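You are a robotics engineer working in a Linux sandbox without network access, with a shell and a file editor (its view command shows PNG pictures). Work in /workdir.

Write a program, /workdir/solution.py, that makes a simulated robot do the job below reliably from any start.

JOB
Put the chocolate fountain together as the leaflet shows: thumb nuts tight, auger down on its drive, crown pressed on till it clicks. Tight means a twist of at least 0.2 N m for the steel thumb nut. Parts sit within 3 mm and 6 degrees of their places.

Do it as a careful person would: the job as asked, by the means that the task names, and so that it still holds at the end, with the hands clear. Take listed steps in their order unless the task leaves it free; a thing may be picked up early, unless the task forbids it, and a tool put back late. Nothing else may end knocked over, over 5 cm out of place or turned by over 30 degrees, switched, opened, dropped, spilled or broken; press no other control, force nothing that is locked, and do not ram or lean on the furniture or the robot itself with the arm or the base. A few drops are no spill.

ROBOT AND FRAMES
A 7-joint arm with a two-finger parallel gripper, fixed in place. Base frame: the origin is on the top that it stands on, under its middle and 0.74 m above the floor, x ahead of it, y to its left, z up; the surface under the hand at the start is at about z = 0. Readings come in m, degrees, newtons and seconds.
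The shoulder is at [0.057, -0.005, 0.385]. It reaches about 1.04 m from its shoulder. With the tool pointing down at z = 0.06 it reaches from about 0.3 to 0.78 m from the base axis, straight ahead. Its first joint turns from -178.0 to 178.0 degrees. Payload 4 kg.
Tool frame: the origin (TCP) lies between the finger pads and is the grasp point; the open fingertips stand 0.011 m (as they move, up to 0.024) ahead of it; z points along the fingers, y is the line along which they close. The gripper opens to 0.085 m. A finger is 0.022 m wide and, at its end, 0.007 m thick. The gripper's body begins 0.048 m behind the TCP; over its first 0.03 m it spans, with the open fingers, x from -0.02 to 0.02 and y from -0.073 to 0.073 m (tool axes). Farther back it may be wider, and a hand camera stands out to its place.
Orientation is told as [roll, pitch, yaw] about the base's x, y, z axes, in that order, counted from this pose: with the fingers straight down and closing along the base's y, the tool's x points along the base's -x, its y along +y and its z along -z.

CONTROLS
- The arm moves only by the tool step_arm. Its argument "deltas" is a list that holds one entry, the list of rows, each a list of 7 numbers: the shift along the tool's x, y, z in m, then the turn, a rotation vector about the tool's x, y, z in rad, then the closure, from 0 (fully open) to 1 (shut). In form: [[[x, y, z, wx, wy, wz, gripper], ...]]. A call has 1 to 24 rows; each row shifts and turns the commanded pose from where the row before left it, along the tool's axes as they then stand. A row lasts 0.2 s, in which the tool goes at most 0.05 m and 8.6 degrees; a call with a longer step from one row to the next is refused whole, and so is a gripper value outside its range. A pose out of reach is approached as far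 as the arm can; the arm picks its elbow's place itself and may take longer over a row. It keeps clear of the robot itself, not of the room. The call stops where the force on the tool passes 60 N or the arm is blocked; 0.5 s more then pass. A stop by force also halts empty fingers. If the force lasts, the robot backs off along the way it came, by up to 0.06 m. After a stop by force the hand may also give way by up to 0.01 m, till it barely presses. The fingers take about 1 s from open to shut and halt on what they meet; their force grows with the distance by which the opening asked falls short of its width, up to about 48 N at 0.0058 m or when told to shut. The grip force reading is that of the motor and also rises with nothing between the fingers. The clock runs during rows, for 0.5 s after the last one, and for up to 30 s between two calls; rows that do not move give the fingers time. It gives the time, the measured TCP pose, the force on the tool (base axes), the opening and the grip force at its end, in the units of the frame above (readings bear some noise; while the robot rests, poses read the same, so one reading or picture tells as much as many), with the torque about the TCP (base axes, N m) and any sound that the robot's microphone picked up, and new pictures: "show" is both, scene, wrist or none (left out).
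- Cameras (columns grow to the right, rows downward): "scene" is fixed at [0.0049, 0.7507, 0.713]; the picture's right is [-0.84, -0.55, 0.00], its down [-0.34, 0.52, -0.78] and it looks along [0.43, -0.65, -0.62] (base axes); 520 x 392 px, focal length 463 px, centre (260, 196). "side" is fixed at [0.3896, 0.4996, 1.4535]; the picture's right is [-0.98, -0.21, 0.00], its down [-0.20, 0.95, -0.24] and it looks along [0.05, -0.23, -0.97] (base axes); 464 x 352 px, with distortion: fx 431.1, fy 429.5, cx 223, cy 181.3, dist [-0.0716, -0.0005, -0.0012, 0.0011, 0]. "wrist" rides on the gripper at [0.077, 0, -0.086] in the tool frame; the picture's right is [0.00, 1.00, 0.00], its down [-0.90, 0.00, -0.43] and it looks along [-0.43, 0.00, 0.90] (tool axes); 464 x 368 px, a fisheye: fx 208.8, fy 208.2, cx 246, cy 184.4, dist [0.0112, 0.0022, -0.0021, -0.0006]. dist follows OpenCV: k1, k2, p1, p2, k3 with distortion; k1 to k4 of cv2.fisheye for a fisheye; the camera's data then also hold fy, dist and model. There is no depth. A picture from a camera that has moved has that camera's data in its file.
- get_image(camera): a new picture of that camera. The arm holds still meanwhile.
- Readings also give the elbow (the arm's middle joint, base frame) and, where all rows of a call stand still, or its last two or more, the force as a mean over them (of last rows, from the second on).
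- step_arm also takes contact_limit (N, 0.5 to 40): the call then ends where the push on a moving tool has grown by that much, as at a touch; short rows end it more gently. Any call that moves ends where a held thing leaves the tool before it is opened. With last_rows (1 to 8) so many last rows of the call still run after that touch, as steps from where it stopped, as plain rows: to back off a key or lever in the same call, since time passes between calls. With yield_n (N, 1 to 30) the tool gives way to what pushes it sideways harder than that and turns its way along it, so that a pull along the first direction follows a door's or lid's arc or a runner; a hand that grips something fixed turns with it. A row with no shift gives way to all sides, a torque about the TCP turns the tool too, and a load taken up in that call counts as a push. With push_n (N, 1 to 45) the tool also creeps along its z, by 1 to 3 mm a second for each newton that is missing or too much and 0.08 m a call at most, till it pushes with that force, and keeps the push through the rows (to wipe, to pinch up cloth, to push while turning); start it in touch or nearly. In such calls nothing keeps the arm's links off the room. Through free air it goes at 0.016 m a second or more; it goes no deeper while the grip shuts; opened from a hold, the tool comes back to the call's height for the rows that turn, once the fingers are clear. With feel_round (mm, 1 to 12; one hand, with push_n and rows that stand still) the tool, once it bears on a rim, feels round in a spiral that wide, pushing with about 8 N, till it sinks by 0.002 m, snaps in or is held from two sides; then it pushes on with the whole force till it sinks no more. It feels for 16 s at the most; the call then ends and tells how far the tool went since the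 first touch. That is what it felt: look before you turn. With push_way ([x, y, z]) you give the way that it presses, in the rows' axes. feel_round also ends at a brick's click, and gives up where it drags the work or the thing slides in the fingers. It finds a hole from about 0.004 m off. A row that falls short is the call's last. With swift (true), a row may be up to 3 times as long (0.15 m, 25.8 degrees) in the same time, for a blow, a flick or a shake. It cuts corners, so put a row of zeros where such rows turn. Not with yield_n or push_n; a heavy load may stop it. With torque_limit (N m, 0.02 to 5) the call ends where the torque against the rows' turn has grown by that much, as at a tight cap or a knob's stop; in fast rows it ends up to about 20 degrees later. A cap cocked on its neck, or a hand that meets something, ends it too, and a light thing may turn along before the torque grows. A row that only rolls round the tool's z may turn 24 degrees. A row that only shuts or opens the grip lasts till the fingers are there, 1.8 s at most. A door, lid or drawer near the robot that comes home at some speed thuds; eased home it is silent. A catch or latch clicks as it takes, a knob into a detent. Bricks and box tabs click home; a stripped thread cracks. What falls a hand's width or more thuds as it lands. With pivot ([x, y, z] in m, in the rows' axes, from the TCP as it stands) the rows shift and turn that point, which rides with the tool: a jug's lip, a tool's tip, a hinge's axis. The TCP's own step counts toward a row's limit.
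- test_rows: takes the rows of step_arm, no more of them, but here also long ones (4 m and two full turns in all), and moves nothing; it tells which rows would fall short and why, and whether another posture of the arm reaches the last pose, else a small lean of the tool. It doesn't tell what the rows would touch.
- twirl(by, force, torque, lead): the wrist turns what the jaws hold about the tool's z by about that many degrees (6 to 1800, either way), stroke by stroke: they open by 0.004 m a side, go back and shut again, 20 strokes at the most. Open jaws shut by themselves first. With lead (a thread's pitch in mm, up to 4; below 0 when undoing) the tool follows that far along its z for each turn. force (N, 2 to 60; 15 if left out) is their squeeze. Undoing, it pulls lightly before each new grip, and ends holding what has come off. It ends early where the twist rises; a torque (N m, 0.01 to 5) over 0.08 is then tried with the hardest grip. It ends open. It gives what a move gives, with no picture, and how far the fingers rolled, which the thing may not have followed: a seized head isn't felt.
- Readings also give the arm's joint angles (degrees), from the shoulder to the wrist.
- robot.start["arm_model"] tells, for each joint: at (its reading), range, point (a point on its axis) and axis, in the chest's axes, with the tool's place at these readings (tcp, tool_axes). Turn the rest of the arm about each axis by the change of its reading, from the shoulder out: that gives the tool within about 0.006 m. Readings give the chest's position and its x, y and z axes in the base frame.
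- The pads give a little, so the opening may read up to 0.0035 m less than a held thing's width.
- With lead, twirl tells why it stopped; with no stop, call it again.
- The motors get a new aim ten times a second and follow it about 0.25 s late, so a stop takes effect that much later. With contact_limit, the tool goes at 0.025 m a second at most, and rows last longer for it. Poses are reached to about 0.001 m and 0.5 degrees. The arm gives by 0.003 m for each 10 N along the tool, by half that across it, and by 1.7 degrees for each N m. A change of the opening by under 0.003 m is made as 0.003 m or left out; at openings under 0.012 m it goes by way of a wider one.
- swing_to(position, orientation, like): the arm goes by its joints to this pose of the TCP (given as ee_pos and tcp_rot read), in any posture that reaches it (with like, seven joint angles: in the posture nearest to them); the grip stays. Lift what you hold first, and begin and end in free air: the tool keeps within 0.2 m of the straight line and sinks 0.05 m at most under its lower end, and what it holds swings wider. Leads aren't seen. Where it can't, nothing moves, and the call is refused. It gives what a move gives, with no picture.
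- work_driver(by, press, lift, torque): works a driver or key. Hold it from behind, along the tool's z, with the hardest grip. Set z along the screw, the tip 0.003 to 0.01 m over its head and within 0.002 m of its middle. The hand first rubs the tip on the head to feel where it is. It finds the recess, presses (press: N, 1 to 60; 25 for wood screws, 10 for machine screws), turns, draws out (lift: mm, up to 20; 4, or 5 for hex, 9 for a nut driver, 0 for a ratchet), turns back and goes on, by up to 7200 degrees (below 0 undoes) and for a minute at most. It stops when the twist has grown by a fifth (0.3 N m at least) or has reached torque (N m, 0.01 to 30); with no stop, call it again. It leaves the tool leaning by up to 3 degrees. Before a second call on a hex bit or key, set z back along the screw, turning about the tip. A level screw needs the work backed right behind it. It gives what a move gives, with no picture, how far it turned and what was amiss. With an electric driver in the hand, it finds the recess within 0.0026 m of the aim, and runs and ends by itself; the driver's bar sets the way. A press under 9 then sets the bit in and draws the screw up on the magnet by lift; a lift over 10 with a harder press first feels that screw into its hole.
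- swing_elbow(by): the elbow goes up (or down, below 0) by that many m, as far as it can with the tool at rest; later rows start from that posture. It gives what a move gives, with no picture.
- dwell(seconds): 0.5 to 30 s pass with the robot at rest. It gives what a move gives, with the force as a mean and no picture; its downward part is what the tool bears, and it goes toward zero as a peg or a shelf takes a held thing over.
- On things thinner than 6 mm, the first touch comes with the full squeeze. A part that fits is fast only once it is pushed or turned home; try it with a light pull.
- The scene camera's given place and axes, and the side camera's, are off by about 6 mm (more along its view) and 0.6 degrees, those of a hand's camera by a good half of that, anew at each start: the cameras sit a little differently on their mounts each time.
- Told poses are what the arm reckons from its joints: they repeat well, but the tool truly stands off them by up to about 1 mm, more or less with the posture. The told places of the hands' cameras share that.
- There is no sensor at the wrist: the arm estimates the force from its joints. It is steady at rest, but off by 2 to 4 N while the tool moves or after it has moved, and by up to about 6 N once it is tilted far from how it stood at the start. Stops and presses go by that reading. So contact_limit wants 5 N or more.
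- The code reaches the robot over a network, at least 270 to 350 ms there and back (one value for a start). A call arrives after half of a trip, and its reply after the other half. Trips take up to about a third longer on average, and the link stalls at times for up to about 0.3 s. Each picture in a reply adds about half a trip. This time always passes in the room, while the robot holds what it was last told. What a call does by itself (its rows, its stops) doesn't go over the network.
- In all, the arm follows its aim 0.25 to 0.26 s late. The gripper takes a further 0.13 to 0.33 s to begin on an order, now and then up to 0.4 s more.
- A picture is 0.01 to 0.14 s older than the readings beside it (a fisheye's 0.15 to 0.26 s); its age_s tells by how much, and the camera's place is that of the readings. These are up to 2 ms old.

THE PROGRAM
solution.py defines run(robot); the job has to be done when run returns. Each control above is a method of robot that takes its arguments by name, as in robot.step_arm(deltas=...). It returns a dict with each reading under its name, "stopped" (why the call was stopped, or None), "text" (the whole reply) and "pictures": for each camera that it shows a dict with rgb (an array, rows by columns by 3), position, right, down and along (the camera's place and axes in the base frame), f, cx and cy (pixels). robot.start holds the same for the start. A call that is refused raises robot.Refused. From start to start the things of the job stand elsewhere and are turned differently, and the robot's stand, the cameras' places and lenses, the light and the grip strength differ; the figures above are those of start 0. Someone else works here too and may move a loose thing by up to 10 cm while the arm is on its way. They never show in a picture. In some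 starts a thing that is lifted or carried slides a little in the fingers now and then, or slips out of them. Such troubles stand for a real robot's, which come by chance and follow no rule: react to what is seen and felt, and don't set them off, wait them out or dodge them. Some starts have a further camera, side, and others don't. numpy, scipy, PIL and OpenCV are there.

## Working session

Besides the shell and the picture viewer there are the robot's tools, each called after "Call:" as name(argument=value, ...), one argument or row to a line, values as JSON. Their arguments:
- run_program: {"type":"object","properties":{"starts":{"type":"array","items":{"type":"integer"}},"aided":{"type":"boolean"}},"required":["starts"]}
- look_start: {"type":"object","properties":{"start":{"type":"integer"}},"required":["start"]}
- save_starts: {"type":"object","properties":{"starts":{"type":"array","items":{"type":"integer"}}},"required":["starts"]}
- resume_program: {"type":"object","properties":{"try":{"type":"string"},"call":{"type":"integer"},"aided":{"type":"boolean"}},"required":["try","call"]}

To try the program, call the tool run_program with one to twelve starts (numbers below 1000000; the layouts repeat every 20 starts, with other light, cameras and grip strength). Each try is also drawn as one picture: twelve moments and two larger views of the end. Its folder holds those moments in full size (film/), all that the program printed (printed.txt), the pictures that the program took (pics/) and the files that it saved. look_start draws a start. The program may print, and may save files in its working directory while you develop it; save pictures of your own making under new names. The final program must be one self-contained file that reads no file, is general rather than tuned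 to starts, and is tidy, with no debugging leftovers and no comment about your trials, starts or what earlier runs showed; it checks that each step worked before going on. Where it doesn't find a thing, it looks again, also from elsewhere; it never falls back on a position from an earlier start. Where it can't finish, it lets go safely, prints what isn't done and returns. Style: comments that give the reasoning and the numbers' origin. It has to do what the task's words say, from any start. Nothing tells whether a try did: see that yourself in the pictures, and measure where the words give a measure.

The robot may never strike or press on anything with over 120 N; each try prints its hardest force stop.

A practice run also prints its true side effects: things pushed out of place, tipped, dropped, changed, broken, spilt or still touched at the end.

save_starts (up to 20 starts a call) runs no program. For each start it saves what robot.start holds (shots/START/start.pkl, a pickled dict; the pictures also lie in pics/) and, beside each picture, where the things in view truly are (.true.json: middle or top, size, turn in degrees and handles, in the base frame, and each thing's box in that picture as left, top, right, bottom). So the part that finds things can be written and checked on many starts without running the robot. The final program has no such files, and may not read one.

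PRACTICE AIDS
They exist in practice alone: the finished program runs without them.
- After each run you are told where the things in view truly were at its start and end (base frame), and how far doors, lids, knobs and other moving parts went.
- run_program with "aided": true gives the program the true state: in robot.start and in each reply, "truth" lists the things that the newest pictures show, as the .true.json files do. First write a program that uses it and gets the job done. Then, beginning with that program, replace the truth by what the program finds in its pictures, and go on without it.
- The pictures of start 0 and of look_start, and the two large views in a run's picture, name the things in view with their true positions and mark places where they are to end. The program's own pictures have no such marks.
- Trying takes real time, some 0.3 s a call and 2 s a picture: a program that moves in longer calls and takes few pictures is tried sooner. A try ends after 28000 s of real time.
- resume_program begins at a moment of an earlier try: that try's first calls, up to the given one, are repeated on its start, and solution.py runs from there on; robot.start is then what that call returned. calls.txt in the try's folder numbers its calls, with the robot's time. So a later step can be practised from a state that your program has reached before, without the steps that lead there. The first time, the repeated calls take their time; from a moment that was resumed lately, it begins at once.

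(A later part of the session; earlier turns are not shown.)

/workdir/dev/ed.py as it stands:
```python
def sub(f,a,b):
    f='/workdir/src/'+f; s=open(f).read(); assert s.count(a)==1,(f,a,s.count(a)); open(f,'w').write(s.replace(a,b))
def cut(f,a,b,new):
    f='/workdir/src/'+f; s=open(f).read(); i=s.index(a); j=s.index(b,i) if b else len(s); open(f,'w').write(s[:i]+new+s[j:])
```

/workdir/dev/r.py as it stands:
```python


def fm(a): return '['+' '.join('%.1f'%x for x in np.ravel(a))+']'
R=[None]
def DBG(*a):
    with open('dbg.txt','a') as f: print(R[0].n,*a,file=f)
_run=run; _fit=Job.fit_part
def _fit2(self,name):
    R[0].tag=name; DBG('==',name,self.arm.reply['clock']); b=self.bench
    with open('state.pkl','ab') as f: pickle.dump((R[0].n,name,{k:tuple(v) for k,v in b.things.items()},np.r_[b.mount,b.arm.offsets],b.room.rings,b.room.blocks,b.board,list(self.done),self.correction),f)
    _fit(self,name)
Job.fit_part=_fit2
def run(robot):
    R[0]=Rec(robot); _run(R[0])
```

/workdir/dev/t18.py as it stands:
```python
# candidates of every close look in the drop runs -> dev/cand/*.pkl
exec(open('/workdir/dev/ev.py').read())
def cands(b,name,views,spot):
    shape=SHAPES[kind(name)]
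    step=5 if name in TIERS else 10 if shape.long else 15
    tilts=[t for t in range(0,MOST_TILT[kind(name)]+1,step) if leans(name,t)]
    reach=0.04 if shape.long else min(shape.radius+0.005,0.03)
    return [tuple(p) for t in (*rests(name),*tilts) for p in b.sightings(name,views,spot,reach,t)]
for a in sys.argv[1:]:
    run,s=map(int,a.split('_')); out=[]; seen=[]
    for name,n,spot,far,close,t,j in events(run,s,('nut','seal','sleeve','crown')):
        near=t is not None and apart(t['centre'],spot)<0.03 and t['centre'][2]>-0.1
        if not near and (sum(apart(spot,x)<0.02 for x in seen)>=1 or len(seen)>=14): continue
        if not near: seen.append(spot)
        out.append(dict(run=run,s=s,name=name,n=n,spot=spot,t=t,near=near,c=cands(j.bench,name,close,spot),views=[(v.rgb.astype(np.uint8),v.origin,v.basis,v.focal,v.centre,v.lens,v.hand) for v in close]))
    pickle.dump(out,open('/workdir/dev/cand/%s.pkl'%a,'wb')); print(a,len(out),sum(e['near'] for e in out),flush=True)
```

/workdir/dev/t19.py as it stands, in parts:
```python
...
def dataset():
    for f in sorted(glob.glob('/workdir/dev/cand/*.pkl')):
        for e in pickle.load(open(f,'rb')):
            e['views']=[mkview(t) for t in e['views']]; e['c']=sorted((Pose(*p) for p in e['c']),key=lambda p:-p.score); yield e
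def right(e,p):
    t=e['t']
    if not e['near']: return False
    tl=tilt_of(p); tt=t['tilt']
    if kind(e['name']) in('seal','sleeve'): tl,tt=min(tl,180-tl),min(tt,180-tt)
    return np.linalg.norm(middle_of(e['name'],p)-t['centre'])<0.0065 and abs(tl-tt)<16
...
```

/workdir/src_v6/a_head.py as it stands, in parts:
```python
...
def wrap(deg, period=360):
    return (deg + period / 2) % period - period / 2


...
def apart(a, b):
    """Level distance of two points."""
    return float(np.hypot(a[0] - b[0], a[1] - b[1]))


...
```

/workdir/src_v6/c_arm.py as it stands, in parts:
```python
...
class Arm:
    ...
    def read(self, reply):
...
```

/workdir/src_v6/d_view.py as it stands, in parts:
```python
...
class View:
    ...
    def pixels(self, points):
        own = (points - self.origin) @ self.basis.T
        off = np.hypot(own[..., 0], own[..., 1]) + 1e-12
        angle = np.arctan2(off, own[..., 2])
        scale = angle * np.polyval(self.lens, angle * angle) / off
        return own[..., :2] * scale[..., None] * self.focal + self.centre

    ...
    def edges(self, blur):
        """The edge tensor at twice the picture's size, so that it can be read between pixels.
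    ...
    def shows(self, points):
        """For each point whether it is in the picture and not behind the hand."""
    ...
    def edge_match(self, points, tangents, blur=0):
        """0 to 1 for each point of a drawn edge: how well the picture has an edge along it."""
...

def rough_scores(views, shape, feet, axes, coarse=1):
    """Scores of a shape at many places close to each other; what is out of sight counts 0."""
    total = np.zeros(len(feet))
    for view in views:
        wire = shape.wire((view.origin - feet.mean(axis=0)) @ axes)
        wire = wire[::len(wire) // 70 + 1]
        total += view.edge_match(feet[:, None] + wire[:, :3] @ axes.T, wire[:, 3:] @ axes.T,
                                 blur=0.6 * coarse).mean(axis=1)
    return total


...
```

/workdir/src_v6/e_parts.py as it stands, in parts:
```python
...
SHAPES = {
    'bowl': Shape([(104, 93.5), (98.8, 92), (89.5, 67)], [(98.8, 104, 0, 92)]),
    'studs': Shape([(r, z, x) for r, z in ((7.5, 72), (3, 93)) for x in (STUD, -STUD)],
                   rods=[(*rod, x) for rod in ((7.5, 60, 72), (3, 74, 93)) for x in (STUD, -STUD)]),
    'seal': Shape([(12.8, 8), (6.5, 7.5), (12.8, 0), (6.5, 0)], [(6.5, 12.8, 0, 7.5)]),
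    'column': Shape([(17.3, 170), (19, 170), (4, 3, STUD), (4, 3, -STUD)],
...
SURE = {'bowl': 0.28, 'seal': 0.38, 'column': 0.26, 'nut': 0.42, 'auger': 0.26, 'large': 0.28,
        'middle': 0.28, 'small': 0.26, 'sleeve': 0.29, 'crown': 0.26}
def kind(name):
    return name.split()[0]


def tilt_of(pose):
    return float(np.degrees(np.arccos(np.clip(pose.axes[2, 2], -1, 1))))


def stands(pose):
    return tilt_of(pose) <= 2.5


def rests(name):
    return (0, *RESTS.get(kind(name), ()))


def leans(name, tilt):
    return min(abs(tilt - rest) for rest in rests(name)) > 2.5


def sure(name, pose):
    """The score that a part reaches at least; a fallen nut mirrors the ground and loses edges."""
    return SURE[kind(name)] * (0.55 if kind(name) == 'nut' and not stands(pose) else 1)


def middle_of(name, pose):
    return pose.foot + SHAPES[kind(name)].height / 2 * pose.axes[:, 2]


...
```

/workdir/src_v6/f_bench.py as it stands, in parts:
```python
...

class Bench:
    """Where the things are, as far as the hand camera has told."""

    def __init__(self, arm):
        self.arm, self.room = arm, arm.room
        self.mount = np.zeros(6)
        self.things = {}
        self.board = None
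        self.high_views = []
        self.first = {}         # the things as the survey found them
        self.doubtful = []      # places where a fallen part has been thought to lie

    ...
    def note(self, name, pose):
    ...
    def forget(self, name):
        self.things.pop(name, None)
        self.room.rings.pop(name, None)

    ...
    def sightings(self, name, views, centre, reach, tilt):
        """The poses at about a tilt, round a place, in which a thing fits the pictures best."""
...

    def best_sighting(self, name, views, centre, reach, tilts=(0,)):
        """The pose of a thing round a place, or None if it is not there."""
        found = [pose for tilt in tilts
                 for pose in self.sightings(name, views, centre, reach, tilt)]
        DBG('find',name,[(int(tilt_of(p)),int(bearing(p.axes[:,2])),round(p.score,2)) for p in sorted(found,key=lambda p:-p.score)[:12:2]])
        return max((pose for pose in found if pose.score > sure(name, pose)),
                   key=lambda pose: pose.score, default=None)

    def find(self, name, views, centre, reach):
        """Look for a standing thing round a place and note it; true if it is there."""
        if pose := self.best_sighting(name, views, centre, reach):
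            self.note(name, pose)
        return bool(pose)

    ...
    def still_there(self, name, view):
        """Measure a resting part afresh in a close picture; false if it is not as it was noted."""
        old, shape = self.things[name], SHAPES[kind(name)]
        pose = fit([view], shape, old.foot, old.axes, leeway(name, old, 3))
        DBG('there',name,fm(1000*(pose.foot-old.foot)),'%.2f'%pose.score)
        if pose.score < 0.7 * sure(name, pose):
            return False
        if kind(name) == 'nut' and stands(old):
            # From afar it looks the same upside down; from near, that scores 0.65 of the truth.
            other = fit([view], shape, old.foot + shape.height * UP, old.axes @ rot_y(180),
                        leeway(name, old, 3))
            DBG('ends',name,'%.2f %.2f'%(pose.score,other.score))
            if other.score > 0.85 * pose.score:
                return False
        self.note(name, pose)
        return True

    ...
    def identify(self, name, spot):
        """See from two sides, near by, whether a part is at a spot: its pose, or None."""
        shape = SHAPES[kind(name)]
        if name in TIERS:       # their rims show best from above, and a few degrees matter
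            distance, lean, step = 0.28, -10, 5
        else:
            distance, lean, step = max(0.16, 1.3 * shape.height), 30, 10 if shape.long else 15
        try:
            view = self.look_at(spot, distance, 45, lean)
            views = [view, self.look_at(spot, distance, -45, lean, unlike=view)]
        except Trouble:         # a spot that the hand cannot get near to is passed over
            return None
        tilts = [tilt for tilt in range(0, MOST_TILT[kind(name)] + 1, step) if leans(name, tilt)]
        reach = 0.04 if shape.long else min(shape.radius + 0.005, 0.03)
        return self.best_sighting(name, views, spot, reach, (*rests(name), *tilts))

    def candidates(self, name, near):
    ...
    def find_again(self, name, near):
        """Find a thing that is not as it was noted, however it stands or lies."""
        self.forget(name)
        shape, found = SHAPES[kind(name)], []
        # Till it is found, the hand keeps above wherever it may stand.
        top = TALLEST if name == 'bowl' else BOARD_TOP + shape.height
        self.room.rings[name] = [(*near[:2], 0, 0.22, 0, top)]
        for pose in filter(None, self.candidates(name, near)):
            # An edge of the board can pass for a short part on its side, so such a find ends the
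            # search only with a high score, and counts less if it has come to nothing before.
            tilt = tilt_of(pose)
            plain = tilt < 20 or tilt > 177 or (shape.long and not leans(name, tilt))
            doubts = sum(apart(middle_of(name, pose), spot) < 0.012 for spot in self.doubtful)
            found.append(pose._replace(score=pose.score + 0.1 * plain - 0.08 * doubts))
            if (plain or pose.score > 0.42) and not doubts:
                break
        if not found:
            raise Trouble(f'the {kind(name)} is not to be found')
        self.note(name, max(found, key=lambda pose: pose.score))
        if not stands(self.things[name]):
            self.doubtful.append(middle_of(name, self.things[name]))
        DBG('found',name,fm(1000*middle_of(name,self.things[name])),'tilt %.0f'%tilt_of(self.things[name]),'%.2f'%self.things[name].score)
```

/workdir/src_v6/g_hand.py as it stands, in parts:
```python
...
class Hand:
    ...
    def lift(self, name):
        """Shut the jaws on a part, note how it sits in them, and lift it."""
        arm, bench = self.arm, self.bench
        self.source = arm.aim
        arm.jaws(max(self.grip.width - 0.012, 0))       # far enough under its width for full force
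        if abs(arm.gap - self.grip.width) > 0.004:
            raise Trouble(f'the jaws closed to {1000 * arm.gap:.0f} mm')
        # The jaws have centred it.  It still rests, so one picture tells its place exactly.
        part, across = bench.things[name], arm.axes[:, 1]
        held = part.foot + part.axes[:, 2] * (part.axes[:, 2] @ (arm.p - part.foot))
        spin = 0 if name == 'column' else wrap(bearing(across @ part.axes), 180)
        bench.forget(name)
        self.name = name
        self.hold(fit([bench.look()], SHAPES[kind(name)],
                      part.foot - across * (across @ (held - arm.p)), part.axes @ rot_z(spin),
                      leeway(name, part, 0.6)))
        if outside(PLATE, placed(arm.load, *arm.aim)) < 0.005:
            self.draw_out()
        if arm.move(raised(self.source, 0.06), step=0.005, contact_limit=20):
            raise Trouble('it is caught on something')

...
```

```bash
cd /workdir && export OMP_NUM_THREADS=1 OPENBLAS_NUM_THREADS=1; for f in runs/03[34]_*/dbg.txt; do echo -n "$(echo $f | cut -c7-17) $(grep -c " close \(column\|auger\|large\|middle\|small\)" $f); "; done; sed "s/('nut','seal','sleeve','crown')/('column','auger','large','middle','small')/; s#cand/%s.pkl#cand/L%s.pkl#; s/len(seen)>=14/len(seen)>=5/" dev/t18.py > dev/t18b.py
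(nohup python3 dev/t18b.py 33_200 33_203 33_206 33_209 34_200 34_221 34_222 34_224 34_227 34_228 > dev/cand/a.log 2>&1 &) ; (nohup python3 dev/t18b.py 33_212 33_214 33_216 33_219 34_230 34_231 34_233 34_235 34_238 34_239 > dev/cand/b.log 2>&1 &) ; sleep 560; cat dev/cand/*.log
```

```text
33_start200 13; 33_start203 14; 33_start206 44; 33_start209 11; 33_start212 22; 33_start214 61; 33_start216 11; 33_start219 18; 34_start200 8; 34_start221 1; 34_start222 2; 34_start224 0; 34_start227 22; 34_start228 14; 34_start230 16; 34_start231 2; 34_start233 3; 34_start235 36; 34_start238 0; 34_start239 4; 33_200 9 9
33_203 8 7
33_206 38 34
33_209 8 6
33_212 14 11
```

```bash
cd /workdir && sleep 575; cat dev/cand/*.log | tr '\n' ';'
```

```text
33_200 9 9;33_203 8 7;33_206 38 34;33_209 8 6;34_200 5 0;34_221 0 0;34_222 2 2;34_224 0 0;34_227 5 0;34_228 11 6;33_212 14 11;33_214 57 56;33_216 11 11;33_219 5 0;34_230 5 0;34_231 2 2;34_233 3 3;
```

```bash
cd /workdir && sleep 560; cat dev/cand/*.log | tr '\n' ';'; pgrep -af t18b | wc -l
```

```text
33_200 9 9;33_203 8 7;33_206 38 34;33_209 8 6;34_200 5 0;34_221 0 0;34_222 2 2;34_224 0 0;34_227 5 0;34_228 11 6;33_212 14 11;33_214 57 56;33_216 11 11;33_219 5 0;34_230 5 0;34_231 2 2;34_233 3 3;34_235 10 5;34_238 0 0;34_239 4 4;0
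```

```bash
cd /workdir && python3 dev/t19.py column auger large middle small | awk '{k=$1" "$2; a[k]=a[k] sprintf(" %s:%s/%s",$6,$9,$13)} END{for(k in a) print k, a[k]}' | sort | cut -c1-900
```

```text
auger F  90:0.23/-0.06 89:0.24/-0.06 17:0.28/0.01 89:0.28/0.08 89:0.41/0.03 20:0.29/-0.06 90:0.22/0.06 89:0.23/-0.07 38:0.24/-0.02 47:0.22/0.07 104:0.27/-0.01 31:0.23/-0.00 90:0.32/-0.01 19:0.22/0.05 89:0.33/0.05 89:0.26/-0.05 80:0.25/-0.02
auger T  89:0.31/0.06 0:0.42/0.34 0:0.45/0.41 0:0.42/0.35 0:0.44/0.40 0:0.41/0.36 0:0.38/0.30 0:0.42/0.37 0:0.37/0.33 89:0.36/0.11 89:0.32/0.10 89:0.34/0.11 89:0.34/0.06 89:0.32/0.08 89:0.32/0.06 89:0.34/0.12 89:0.34/0.10 89:0.36/0.08 89:0.35/0.16 89:0.35/0.15 89:0.35/0.13 89:0.35/0.11 89:0.36/0.17 89:0.34/0.02 89:0.33/0.09 89:0.33/0.00 89:0.33/0.05 89:0.35/0.07 89:0.33/0.09 89:0.35/0.13 89:0.33/0.09 90:0.34/0.11 89:0.35/0.15 89:0.34/0.06 89:0.34/0.14 89:0.34/0.08 89:0.34/0.01 89:0.34/0.09 90:0.35/0.10 90:0.35/0.13 90:0.31/0.05 90:0.29/0.07 90:0.34/0.08 89:0.34/0.02 89:0.33/0.03 89:0.33/0.03 90:0.31/0.04 89:0.31/0.12 0:0.48/0.39
column F  19:0.29/0.06 21:0.24/0.02 69:0.25/-0.01 91:0.22/0.03 91:0.23/-0.01 29:0.26/-0.02 91:0.28/0.03 48:0.40/-0.01
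column T  0:0.47/0.28 91:0.34/0.02 91:0.32/0.03 91:0.33/0.03 0:0.46/0.28 53:0.30/0.19 91:0.31/-0.01 0:0.52/0.38 110:0.28/-0.03 0:0.38/0.22
column miss  -1:0.08/ -1:0.08/ -1:0.06/ -1:0.06/ -1:0.06/ -1:0.06/
large F  4:0.32/0.31
large T  0:0.28/0.18 0:0.28/0.19 0:0.29/0.24 0:0.28/0.18 0:0.27/0.17 0:0.30/0.26 4:0.36/0.36 4:0.35/0.36 4:0.33/0.34 4:0.31/0.31 4:0.32/0.32 4:0.33/0.32 4:0.33/0.33 4:0.32/0.30 4:0.30/0.31 4:0.33/0.33 4:0.32/0.33 4:0.31/0.32 4:0.32/0.32 4:0.32/0.32 4:0.32/0.33 4:0.31/0.31 4:0.31/0.29 4:0.32/0.32 4:0.32/0.31 4:0.31/0.30 4:0.32/0.32 4:0.33/0.33 4:0.32/0.31 0:0.35/0.31 0:0.39/0.43 9:0.36/0.36 0:0.45/0.42
middle F  3:0.24/0.22 0:0.33/0.25
middle T  0:0.35/0.23 5:0.33/0.32 5:0.33/0.33 6:0.32/0.30 7:0.33/0.30 0:0.34/0.27 6:0.35/0.36 6:0.34/0.34 0:0.41/0.33
small F  0:0.29/0.19
small T  8:0.30/0.28 0:0.26/0.19 0:0.26/0.15 5:0.33/0.27 5:0.31/0.28 6:0.30/0.30 5:0.31/0.25 6:0.30/0.28 5:0.19/0.10 8:0.34/0.28 7:0.29/0.22 8:0.34/0.27 8:0.30/0.24 7:0.30/0.23 7:0.29/0.23 7:0.34/0.27 7:0.30/0.25 8:0.34/0.26 8:0.30/0.24 7:0.29/0.24 7:0.29/0.23 8:0.29/0.22 7:0.30/0.24 8:0.30/0.26 7:0.29/0.22 8:0.29/0.23 8:0.30/0.24 8:0.34/0.28 7:0.30/0.22 8:0.30/0.26 7:0.34/0.26 7:0.31/0.25 7:0.30/0.27 7:0.28/0.25 7:0.30/0.26 7:0.30/0.23 7:0.30/0.25 7:0.29/0.25 7:0.30/0.24 5:0.35/0.28 0:0.29/0.19 8:0.32/0.27 8:0.32/0.25 8:0.32/0.26 8:0.31/0.25 0:0.37/0.29 0:0.46/0.38 0:0.32/0.28 0:0.33/0.27
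```

```bash
cd /workdir && cat > /tmp/e1.py <<'EOF'
exec(open('/workdir/dev/ed.py').read())
sub('d_view.py','''def rough_scores(''','''def weakest_match(views, shape, pose):
    """A pose's score among those edges alone that run the way in which it fits worst."""
    weakest = []
    for view in views:
        wire = shape.wire((view.origin - pose.foot) @ pose.axes)
        points, tangents = pose.foot + wire[:, :3] @ pose.axes.T, wire[:, 3:] @ pose.axes.T
        match, seen = view.edge_match(points[None], tangents[None])[0], view.shows(points)
        x, y = (view.pixels(points + 1e-4 * tangents) - view.pixels(points)).T
        groups = [seen & (np.abs(wrap(np.degrees(np.arctan2(y, x)) - way, 180)) < 30)
                  for way in range(0, 180, 15)]
        weakest.append(min((match[own].mean() for own in groups if own.sum() > 5), default=0))
    return np.mean(weakest)


def rough_scores(''')
cut('f_bench.py','    def best_sighting(','    def find(self','''    def best_sighting(self, name, views, centre, reach):
        """The pose of a standing thing round a place, or None if it is not there."""
        return max((pose for pose in self.sightings(name, views, centre, reach, 0)
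                    if pose.score > SURE[kind(name)]), key=lambda pose: pose.score, default=None)

''')
sub('f_bench.py','''        return self.best_sighting(name, views, spot, reach, (*rests(name), *tilts))
''','''        return likeliest(shape, views, [pose for tilt in (*rests(name), *tilts)
                                        for pose in self.sightings(name, views, spot, reach, tilt)])
''')
sub('f_bench.py','''class Bench:''','''def likeliest(shape, views, poses):
    """The pose that close pictures bear out best, or None if they bear out none.

    A rim or the board's edge scores as well as a fallen part, but only along its own direction:
    across it the match is about 0, and a part's 0.12 or more.  A long part has too few such edges.
    """
    poses = [(pose, 1 if shape.long else weakest_match(views, shape, pose))
             for pose in poses if pose.score > 0.25]
    poses = [(pose.score + 0.4 * weakest, pose._replace(score=min(pose.score, weakest + 0.15)))
             for pose, weakest in poses if weakest > 0.1]
    DBG('likeliest',[(int(tilt_of(p)),round(m,2),round(p.score,2)) for m,p in sorted(poses,key=lambda x:-x[0])[:5]])
    return max(poses, key=lambda rated: rated[0])[1] if poses else None


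class Bench:''')
cut('f_bench.py',"            # An edge of the board can pass","        if not found:",'''            # A tilted part is seen less surely than an upright one.  Unless the find is plain,
            # the search goes on; a far one counts less, and so does one that came to nothing.
            tilt = tilt_of(pose)
            plain = tilt < 20 or (not leans(name, tilt) if shape.long else pose.score > 0.3)
            doubts = sum(apart(middle_of(name, pose), spot) < 0.012 for spot in self.doubtful)
            found.append((pose.score + 0.1 * plain - 0.08 * doubts - 0.2 * apart(pose.foot, near),
                          pose))
            if plain and not doubts:
                break
''')
sub('f_bench.py',"self.note(name, max(found, key=lambda pose: pose.score))","self.note(name, max(found, key=lambda rated: rated[0])[1])")
sub('f_bench.py',"# places where a fallen part has been thought to lie","# where the part in question was thought to lie, but not gripped")
sub('g_hand.py','''        bench.forget(name)
        self.name = name
''','''        bench.forget(name)
        bench.doubtful.clear()
        self.name = name
''')
cut('e_parts.py','def sure(name, pose):','def middle_of','')
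sub('f_bench.py','''        if pose.score < 0.7 * sure(name, pose):
            return False
''','''        fallen_nut = kind(name) == 'nut' and not stands(old)    # mirrors the ground: fewer edges
        if pose.score < (0.4 if fallen_nut else 0.7) * SURE[kind(name)]:
            return False
''')
EOF
python3 /tmp/e1.py && grep -n "sure(" src/*.py; cat > dev/t21.py <<'EOF'
src=open('/workdir/dev/t19.py').read().split("if __name__")[0]; exec(src)
import collections
res=collections.defaultdict(list)
for e in dataset():
    k=kind(e['name']); p=likeliest(SHAPES[k],e['views'],e['c'])
    lab=('near' if e['near'] else 'far',('none' if not p else 'right' if right(e,p) else 'WRONG'))
    res[(k,*lab)].append('%d:%.2f'%(tilt_of(p),p.score) if p else (str(e['t']['tilt']) if e['near'] else ''))
for k in sorted(res): print(k,len(res[k]),' '.join(res[k])[:230] if k[2]!='right' or k[0] in('nut','crown') else '')
EOF
python3 dev/t21.py
```

```text
('auger', 'far', 'WRONG') 8 17:0.28 89:0.28 89:0.41 20:0.29 104:0.27 90:0.32 89:0.33 89:0.26
('auger', 'far', 'none') 16                
('auger', 'near', 'WRONG') 4 89:0.40 27:0.34 90:0.31 90:0.30
('auger', 'near', 'right') 45 
('column', 'far', 'WRONG') 4 19:0.29 29:0.26 91:0.28 48:0.40
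('column', 'far', 'none') 7       
('column', 'near', 'WRONG') 10 30:0.53 91:0.36 19:0.36 23:0.30 56:0.30 58:0.29 92:0.35 19:0.29 101:0.30 61:0.30
('column', 'near', 'none') 1 106
('column', 'near', 'right') 5 
('crown', 'far', 'WRONG') 2 0:0.40 120:0.26
('crown', 'far', 'none') 19                   
('crown', 'near', 'right') 18 0:0.27 45:0.32 0:0.40 0:0.38 0:0.42 76:0.26 0:0.39 40:0.34 0:0.43 180:0.33 77:0.31 0:0.45 41:0.33 0:0.38 0:0.35 0:0.46 0:0.45 0:0.49
('large', 'far', 'WRONG') 1 4:0.32
('large', 'near', 'right') 33 
('middle', 'far', 'WRONG') 1 0:0.33
('middle', 'far', 'none') 2  
('middle', 'near', 'right') 9 
('nut', 'far', 'WRONG') 6 34:0.30 102:0.25 88:0.30 180:0.47 89:0.27 90:0.25
('nut', 'far', 'none') 36                                    
('nut', 'near', 'WRONG') 2 20:0.26 19:0.26
('nut', 'near', 'none') 6 180 45 45 45 45 45
('nut', 'near', 'right') 26 3:0.43 0:0.59 0:0.41 0:0.50 0:0.59 89:0.27 0:0.63 89:0.27 0:0.54 0:0.38 2:0.43 180:0.37 90:0.33 90:0.37 0:0.47 0:0.40 0:0.54 89:0.35 89:0.32 0:0.56 0:0.56 0:0.56 180:0.45 89:0.37 90:0.35 0:0.50
('seal', 'far', 'WRONG') 1 89:0.25
('seal', 'far', 'none') 6      
('seal', 'near', 'right') 9 
('sleeve', 'far', 'WRONG') 6 90:0.26 86:0.27 90:0.34 89:0.30 33:0.36 0:0.53
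('sleeve', 'far', 'none') 2  
('sleeve', 'near', 'right') 18 
('small', 'far', 'WRONG') 1 0:0.29
('small', 'far', 'none') 1 
('small', 'near', 'WRONG') 2 7:0.31 7:0.30
('small', 'near', 'none') 1 6
('small', 'near', 'right') 46 
```

```bash
cd /workdir && cat > /tmp/e2.py <<'EOF'
exec(open('/workdir/dev/ed.py').read())
sub('f_bench.py',"        self.doubtful = []      # where the part in question was thought to lie, but not gripped\n","        self.trails = {}        # where a part was missed, then each place where it seemed to lie\n")
sub('f_bench.py','''        self.forget(name)
        shape, found = SHAPES[kind(name)], []
''','''        self.forget(name)
        near, *doubtful = self.trails.pop(name, [near])     # a false find must not lead astray
        shape, found = SHAPES[kind(name)], []
''')
sub('f_bench.py',"for spot in self.doubtful)","for spot in doubtful)")
sub('f_bench.py',"            self.doubtful.append(middle_of(name, self.things[name]))","            self.trails[name] = [near, *doubtful, middle_of(name, self.things[name])]")
sub('g_hand.py',"        bench.doubtful.clear()\n","        bench.trails.pop(name, None)\n")
EOF
python3 /tmp/e2.py && sed -n '/def find_again/,$p' src/f_bench.py && ./build.sh dev/hook.py dev/r.py
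```

```text
    def find_again(self, name, near):
        """Find a thing that is not as it was noted, however it stands or lies."""
        self.forget(name)
        near, *doubtful = self.trails.pop(name, [near])     # a false find must not lead astray
        shape, found = SHAPES[kind(name)], []
        # Till it is found, the hand keeps above wherever it may stand.
        top = TALLEST if name == 'bowl' else BOARD_TOP + shape.height
        self.room.rings[name] = [(*near[:2], 0, 0.22, 0, top)]
        for pose in filter(None, self.candidates(name, near)):
            # A tilted part is seen less surely than an upright one.  Unless the find is plain,
            # the search goes on; a far one counts less, and so does one that came to nothing.
            tilt = tilt_of(pose)
            plain = tilt < 20 or (not leans(name, tilt) if shape.long else pose.score > 0.3)
            doubts = sum(apart(middle_of(name, pose), spot) < 0.012 for spot in doubtful)
            found.append((pose.score + 0.1 * plain - 0.08 * doubts - 0.2 * apart(pose.foot, near),
                          pose))
            if plain and not doubts:
                break
        if not found:
            raise Trouble(f'the {kind(name)} is not to be found')
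        self.note(name, max(found, key=lambda rated: rated[0])[1])
        if not stands(self.things[name]):
            self.trails[name] = [near, *doubtful, middle_of(name, self.things[name])]
        DBG('found',name,fm(1000*middle_of(name,self.things[name])),'tilt %.0f'%tilt_of(self.things[name]),'%.2f'%self.things[name].score)
```

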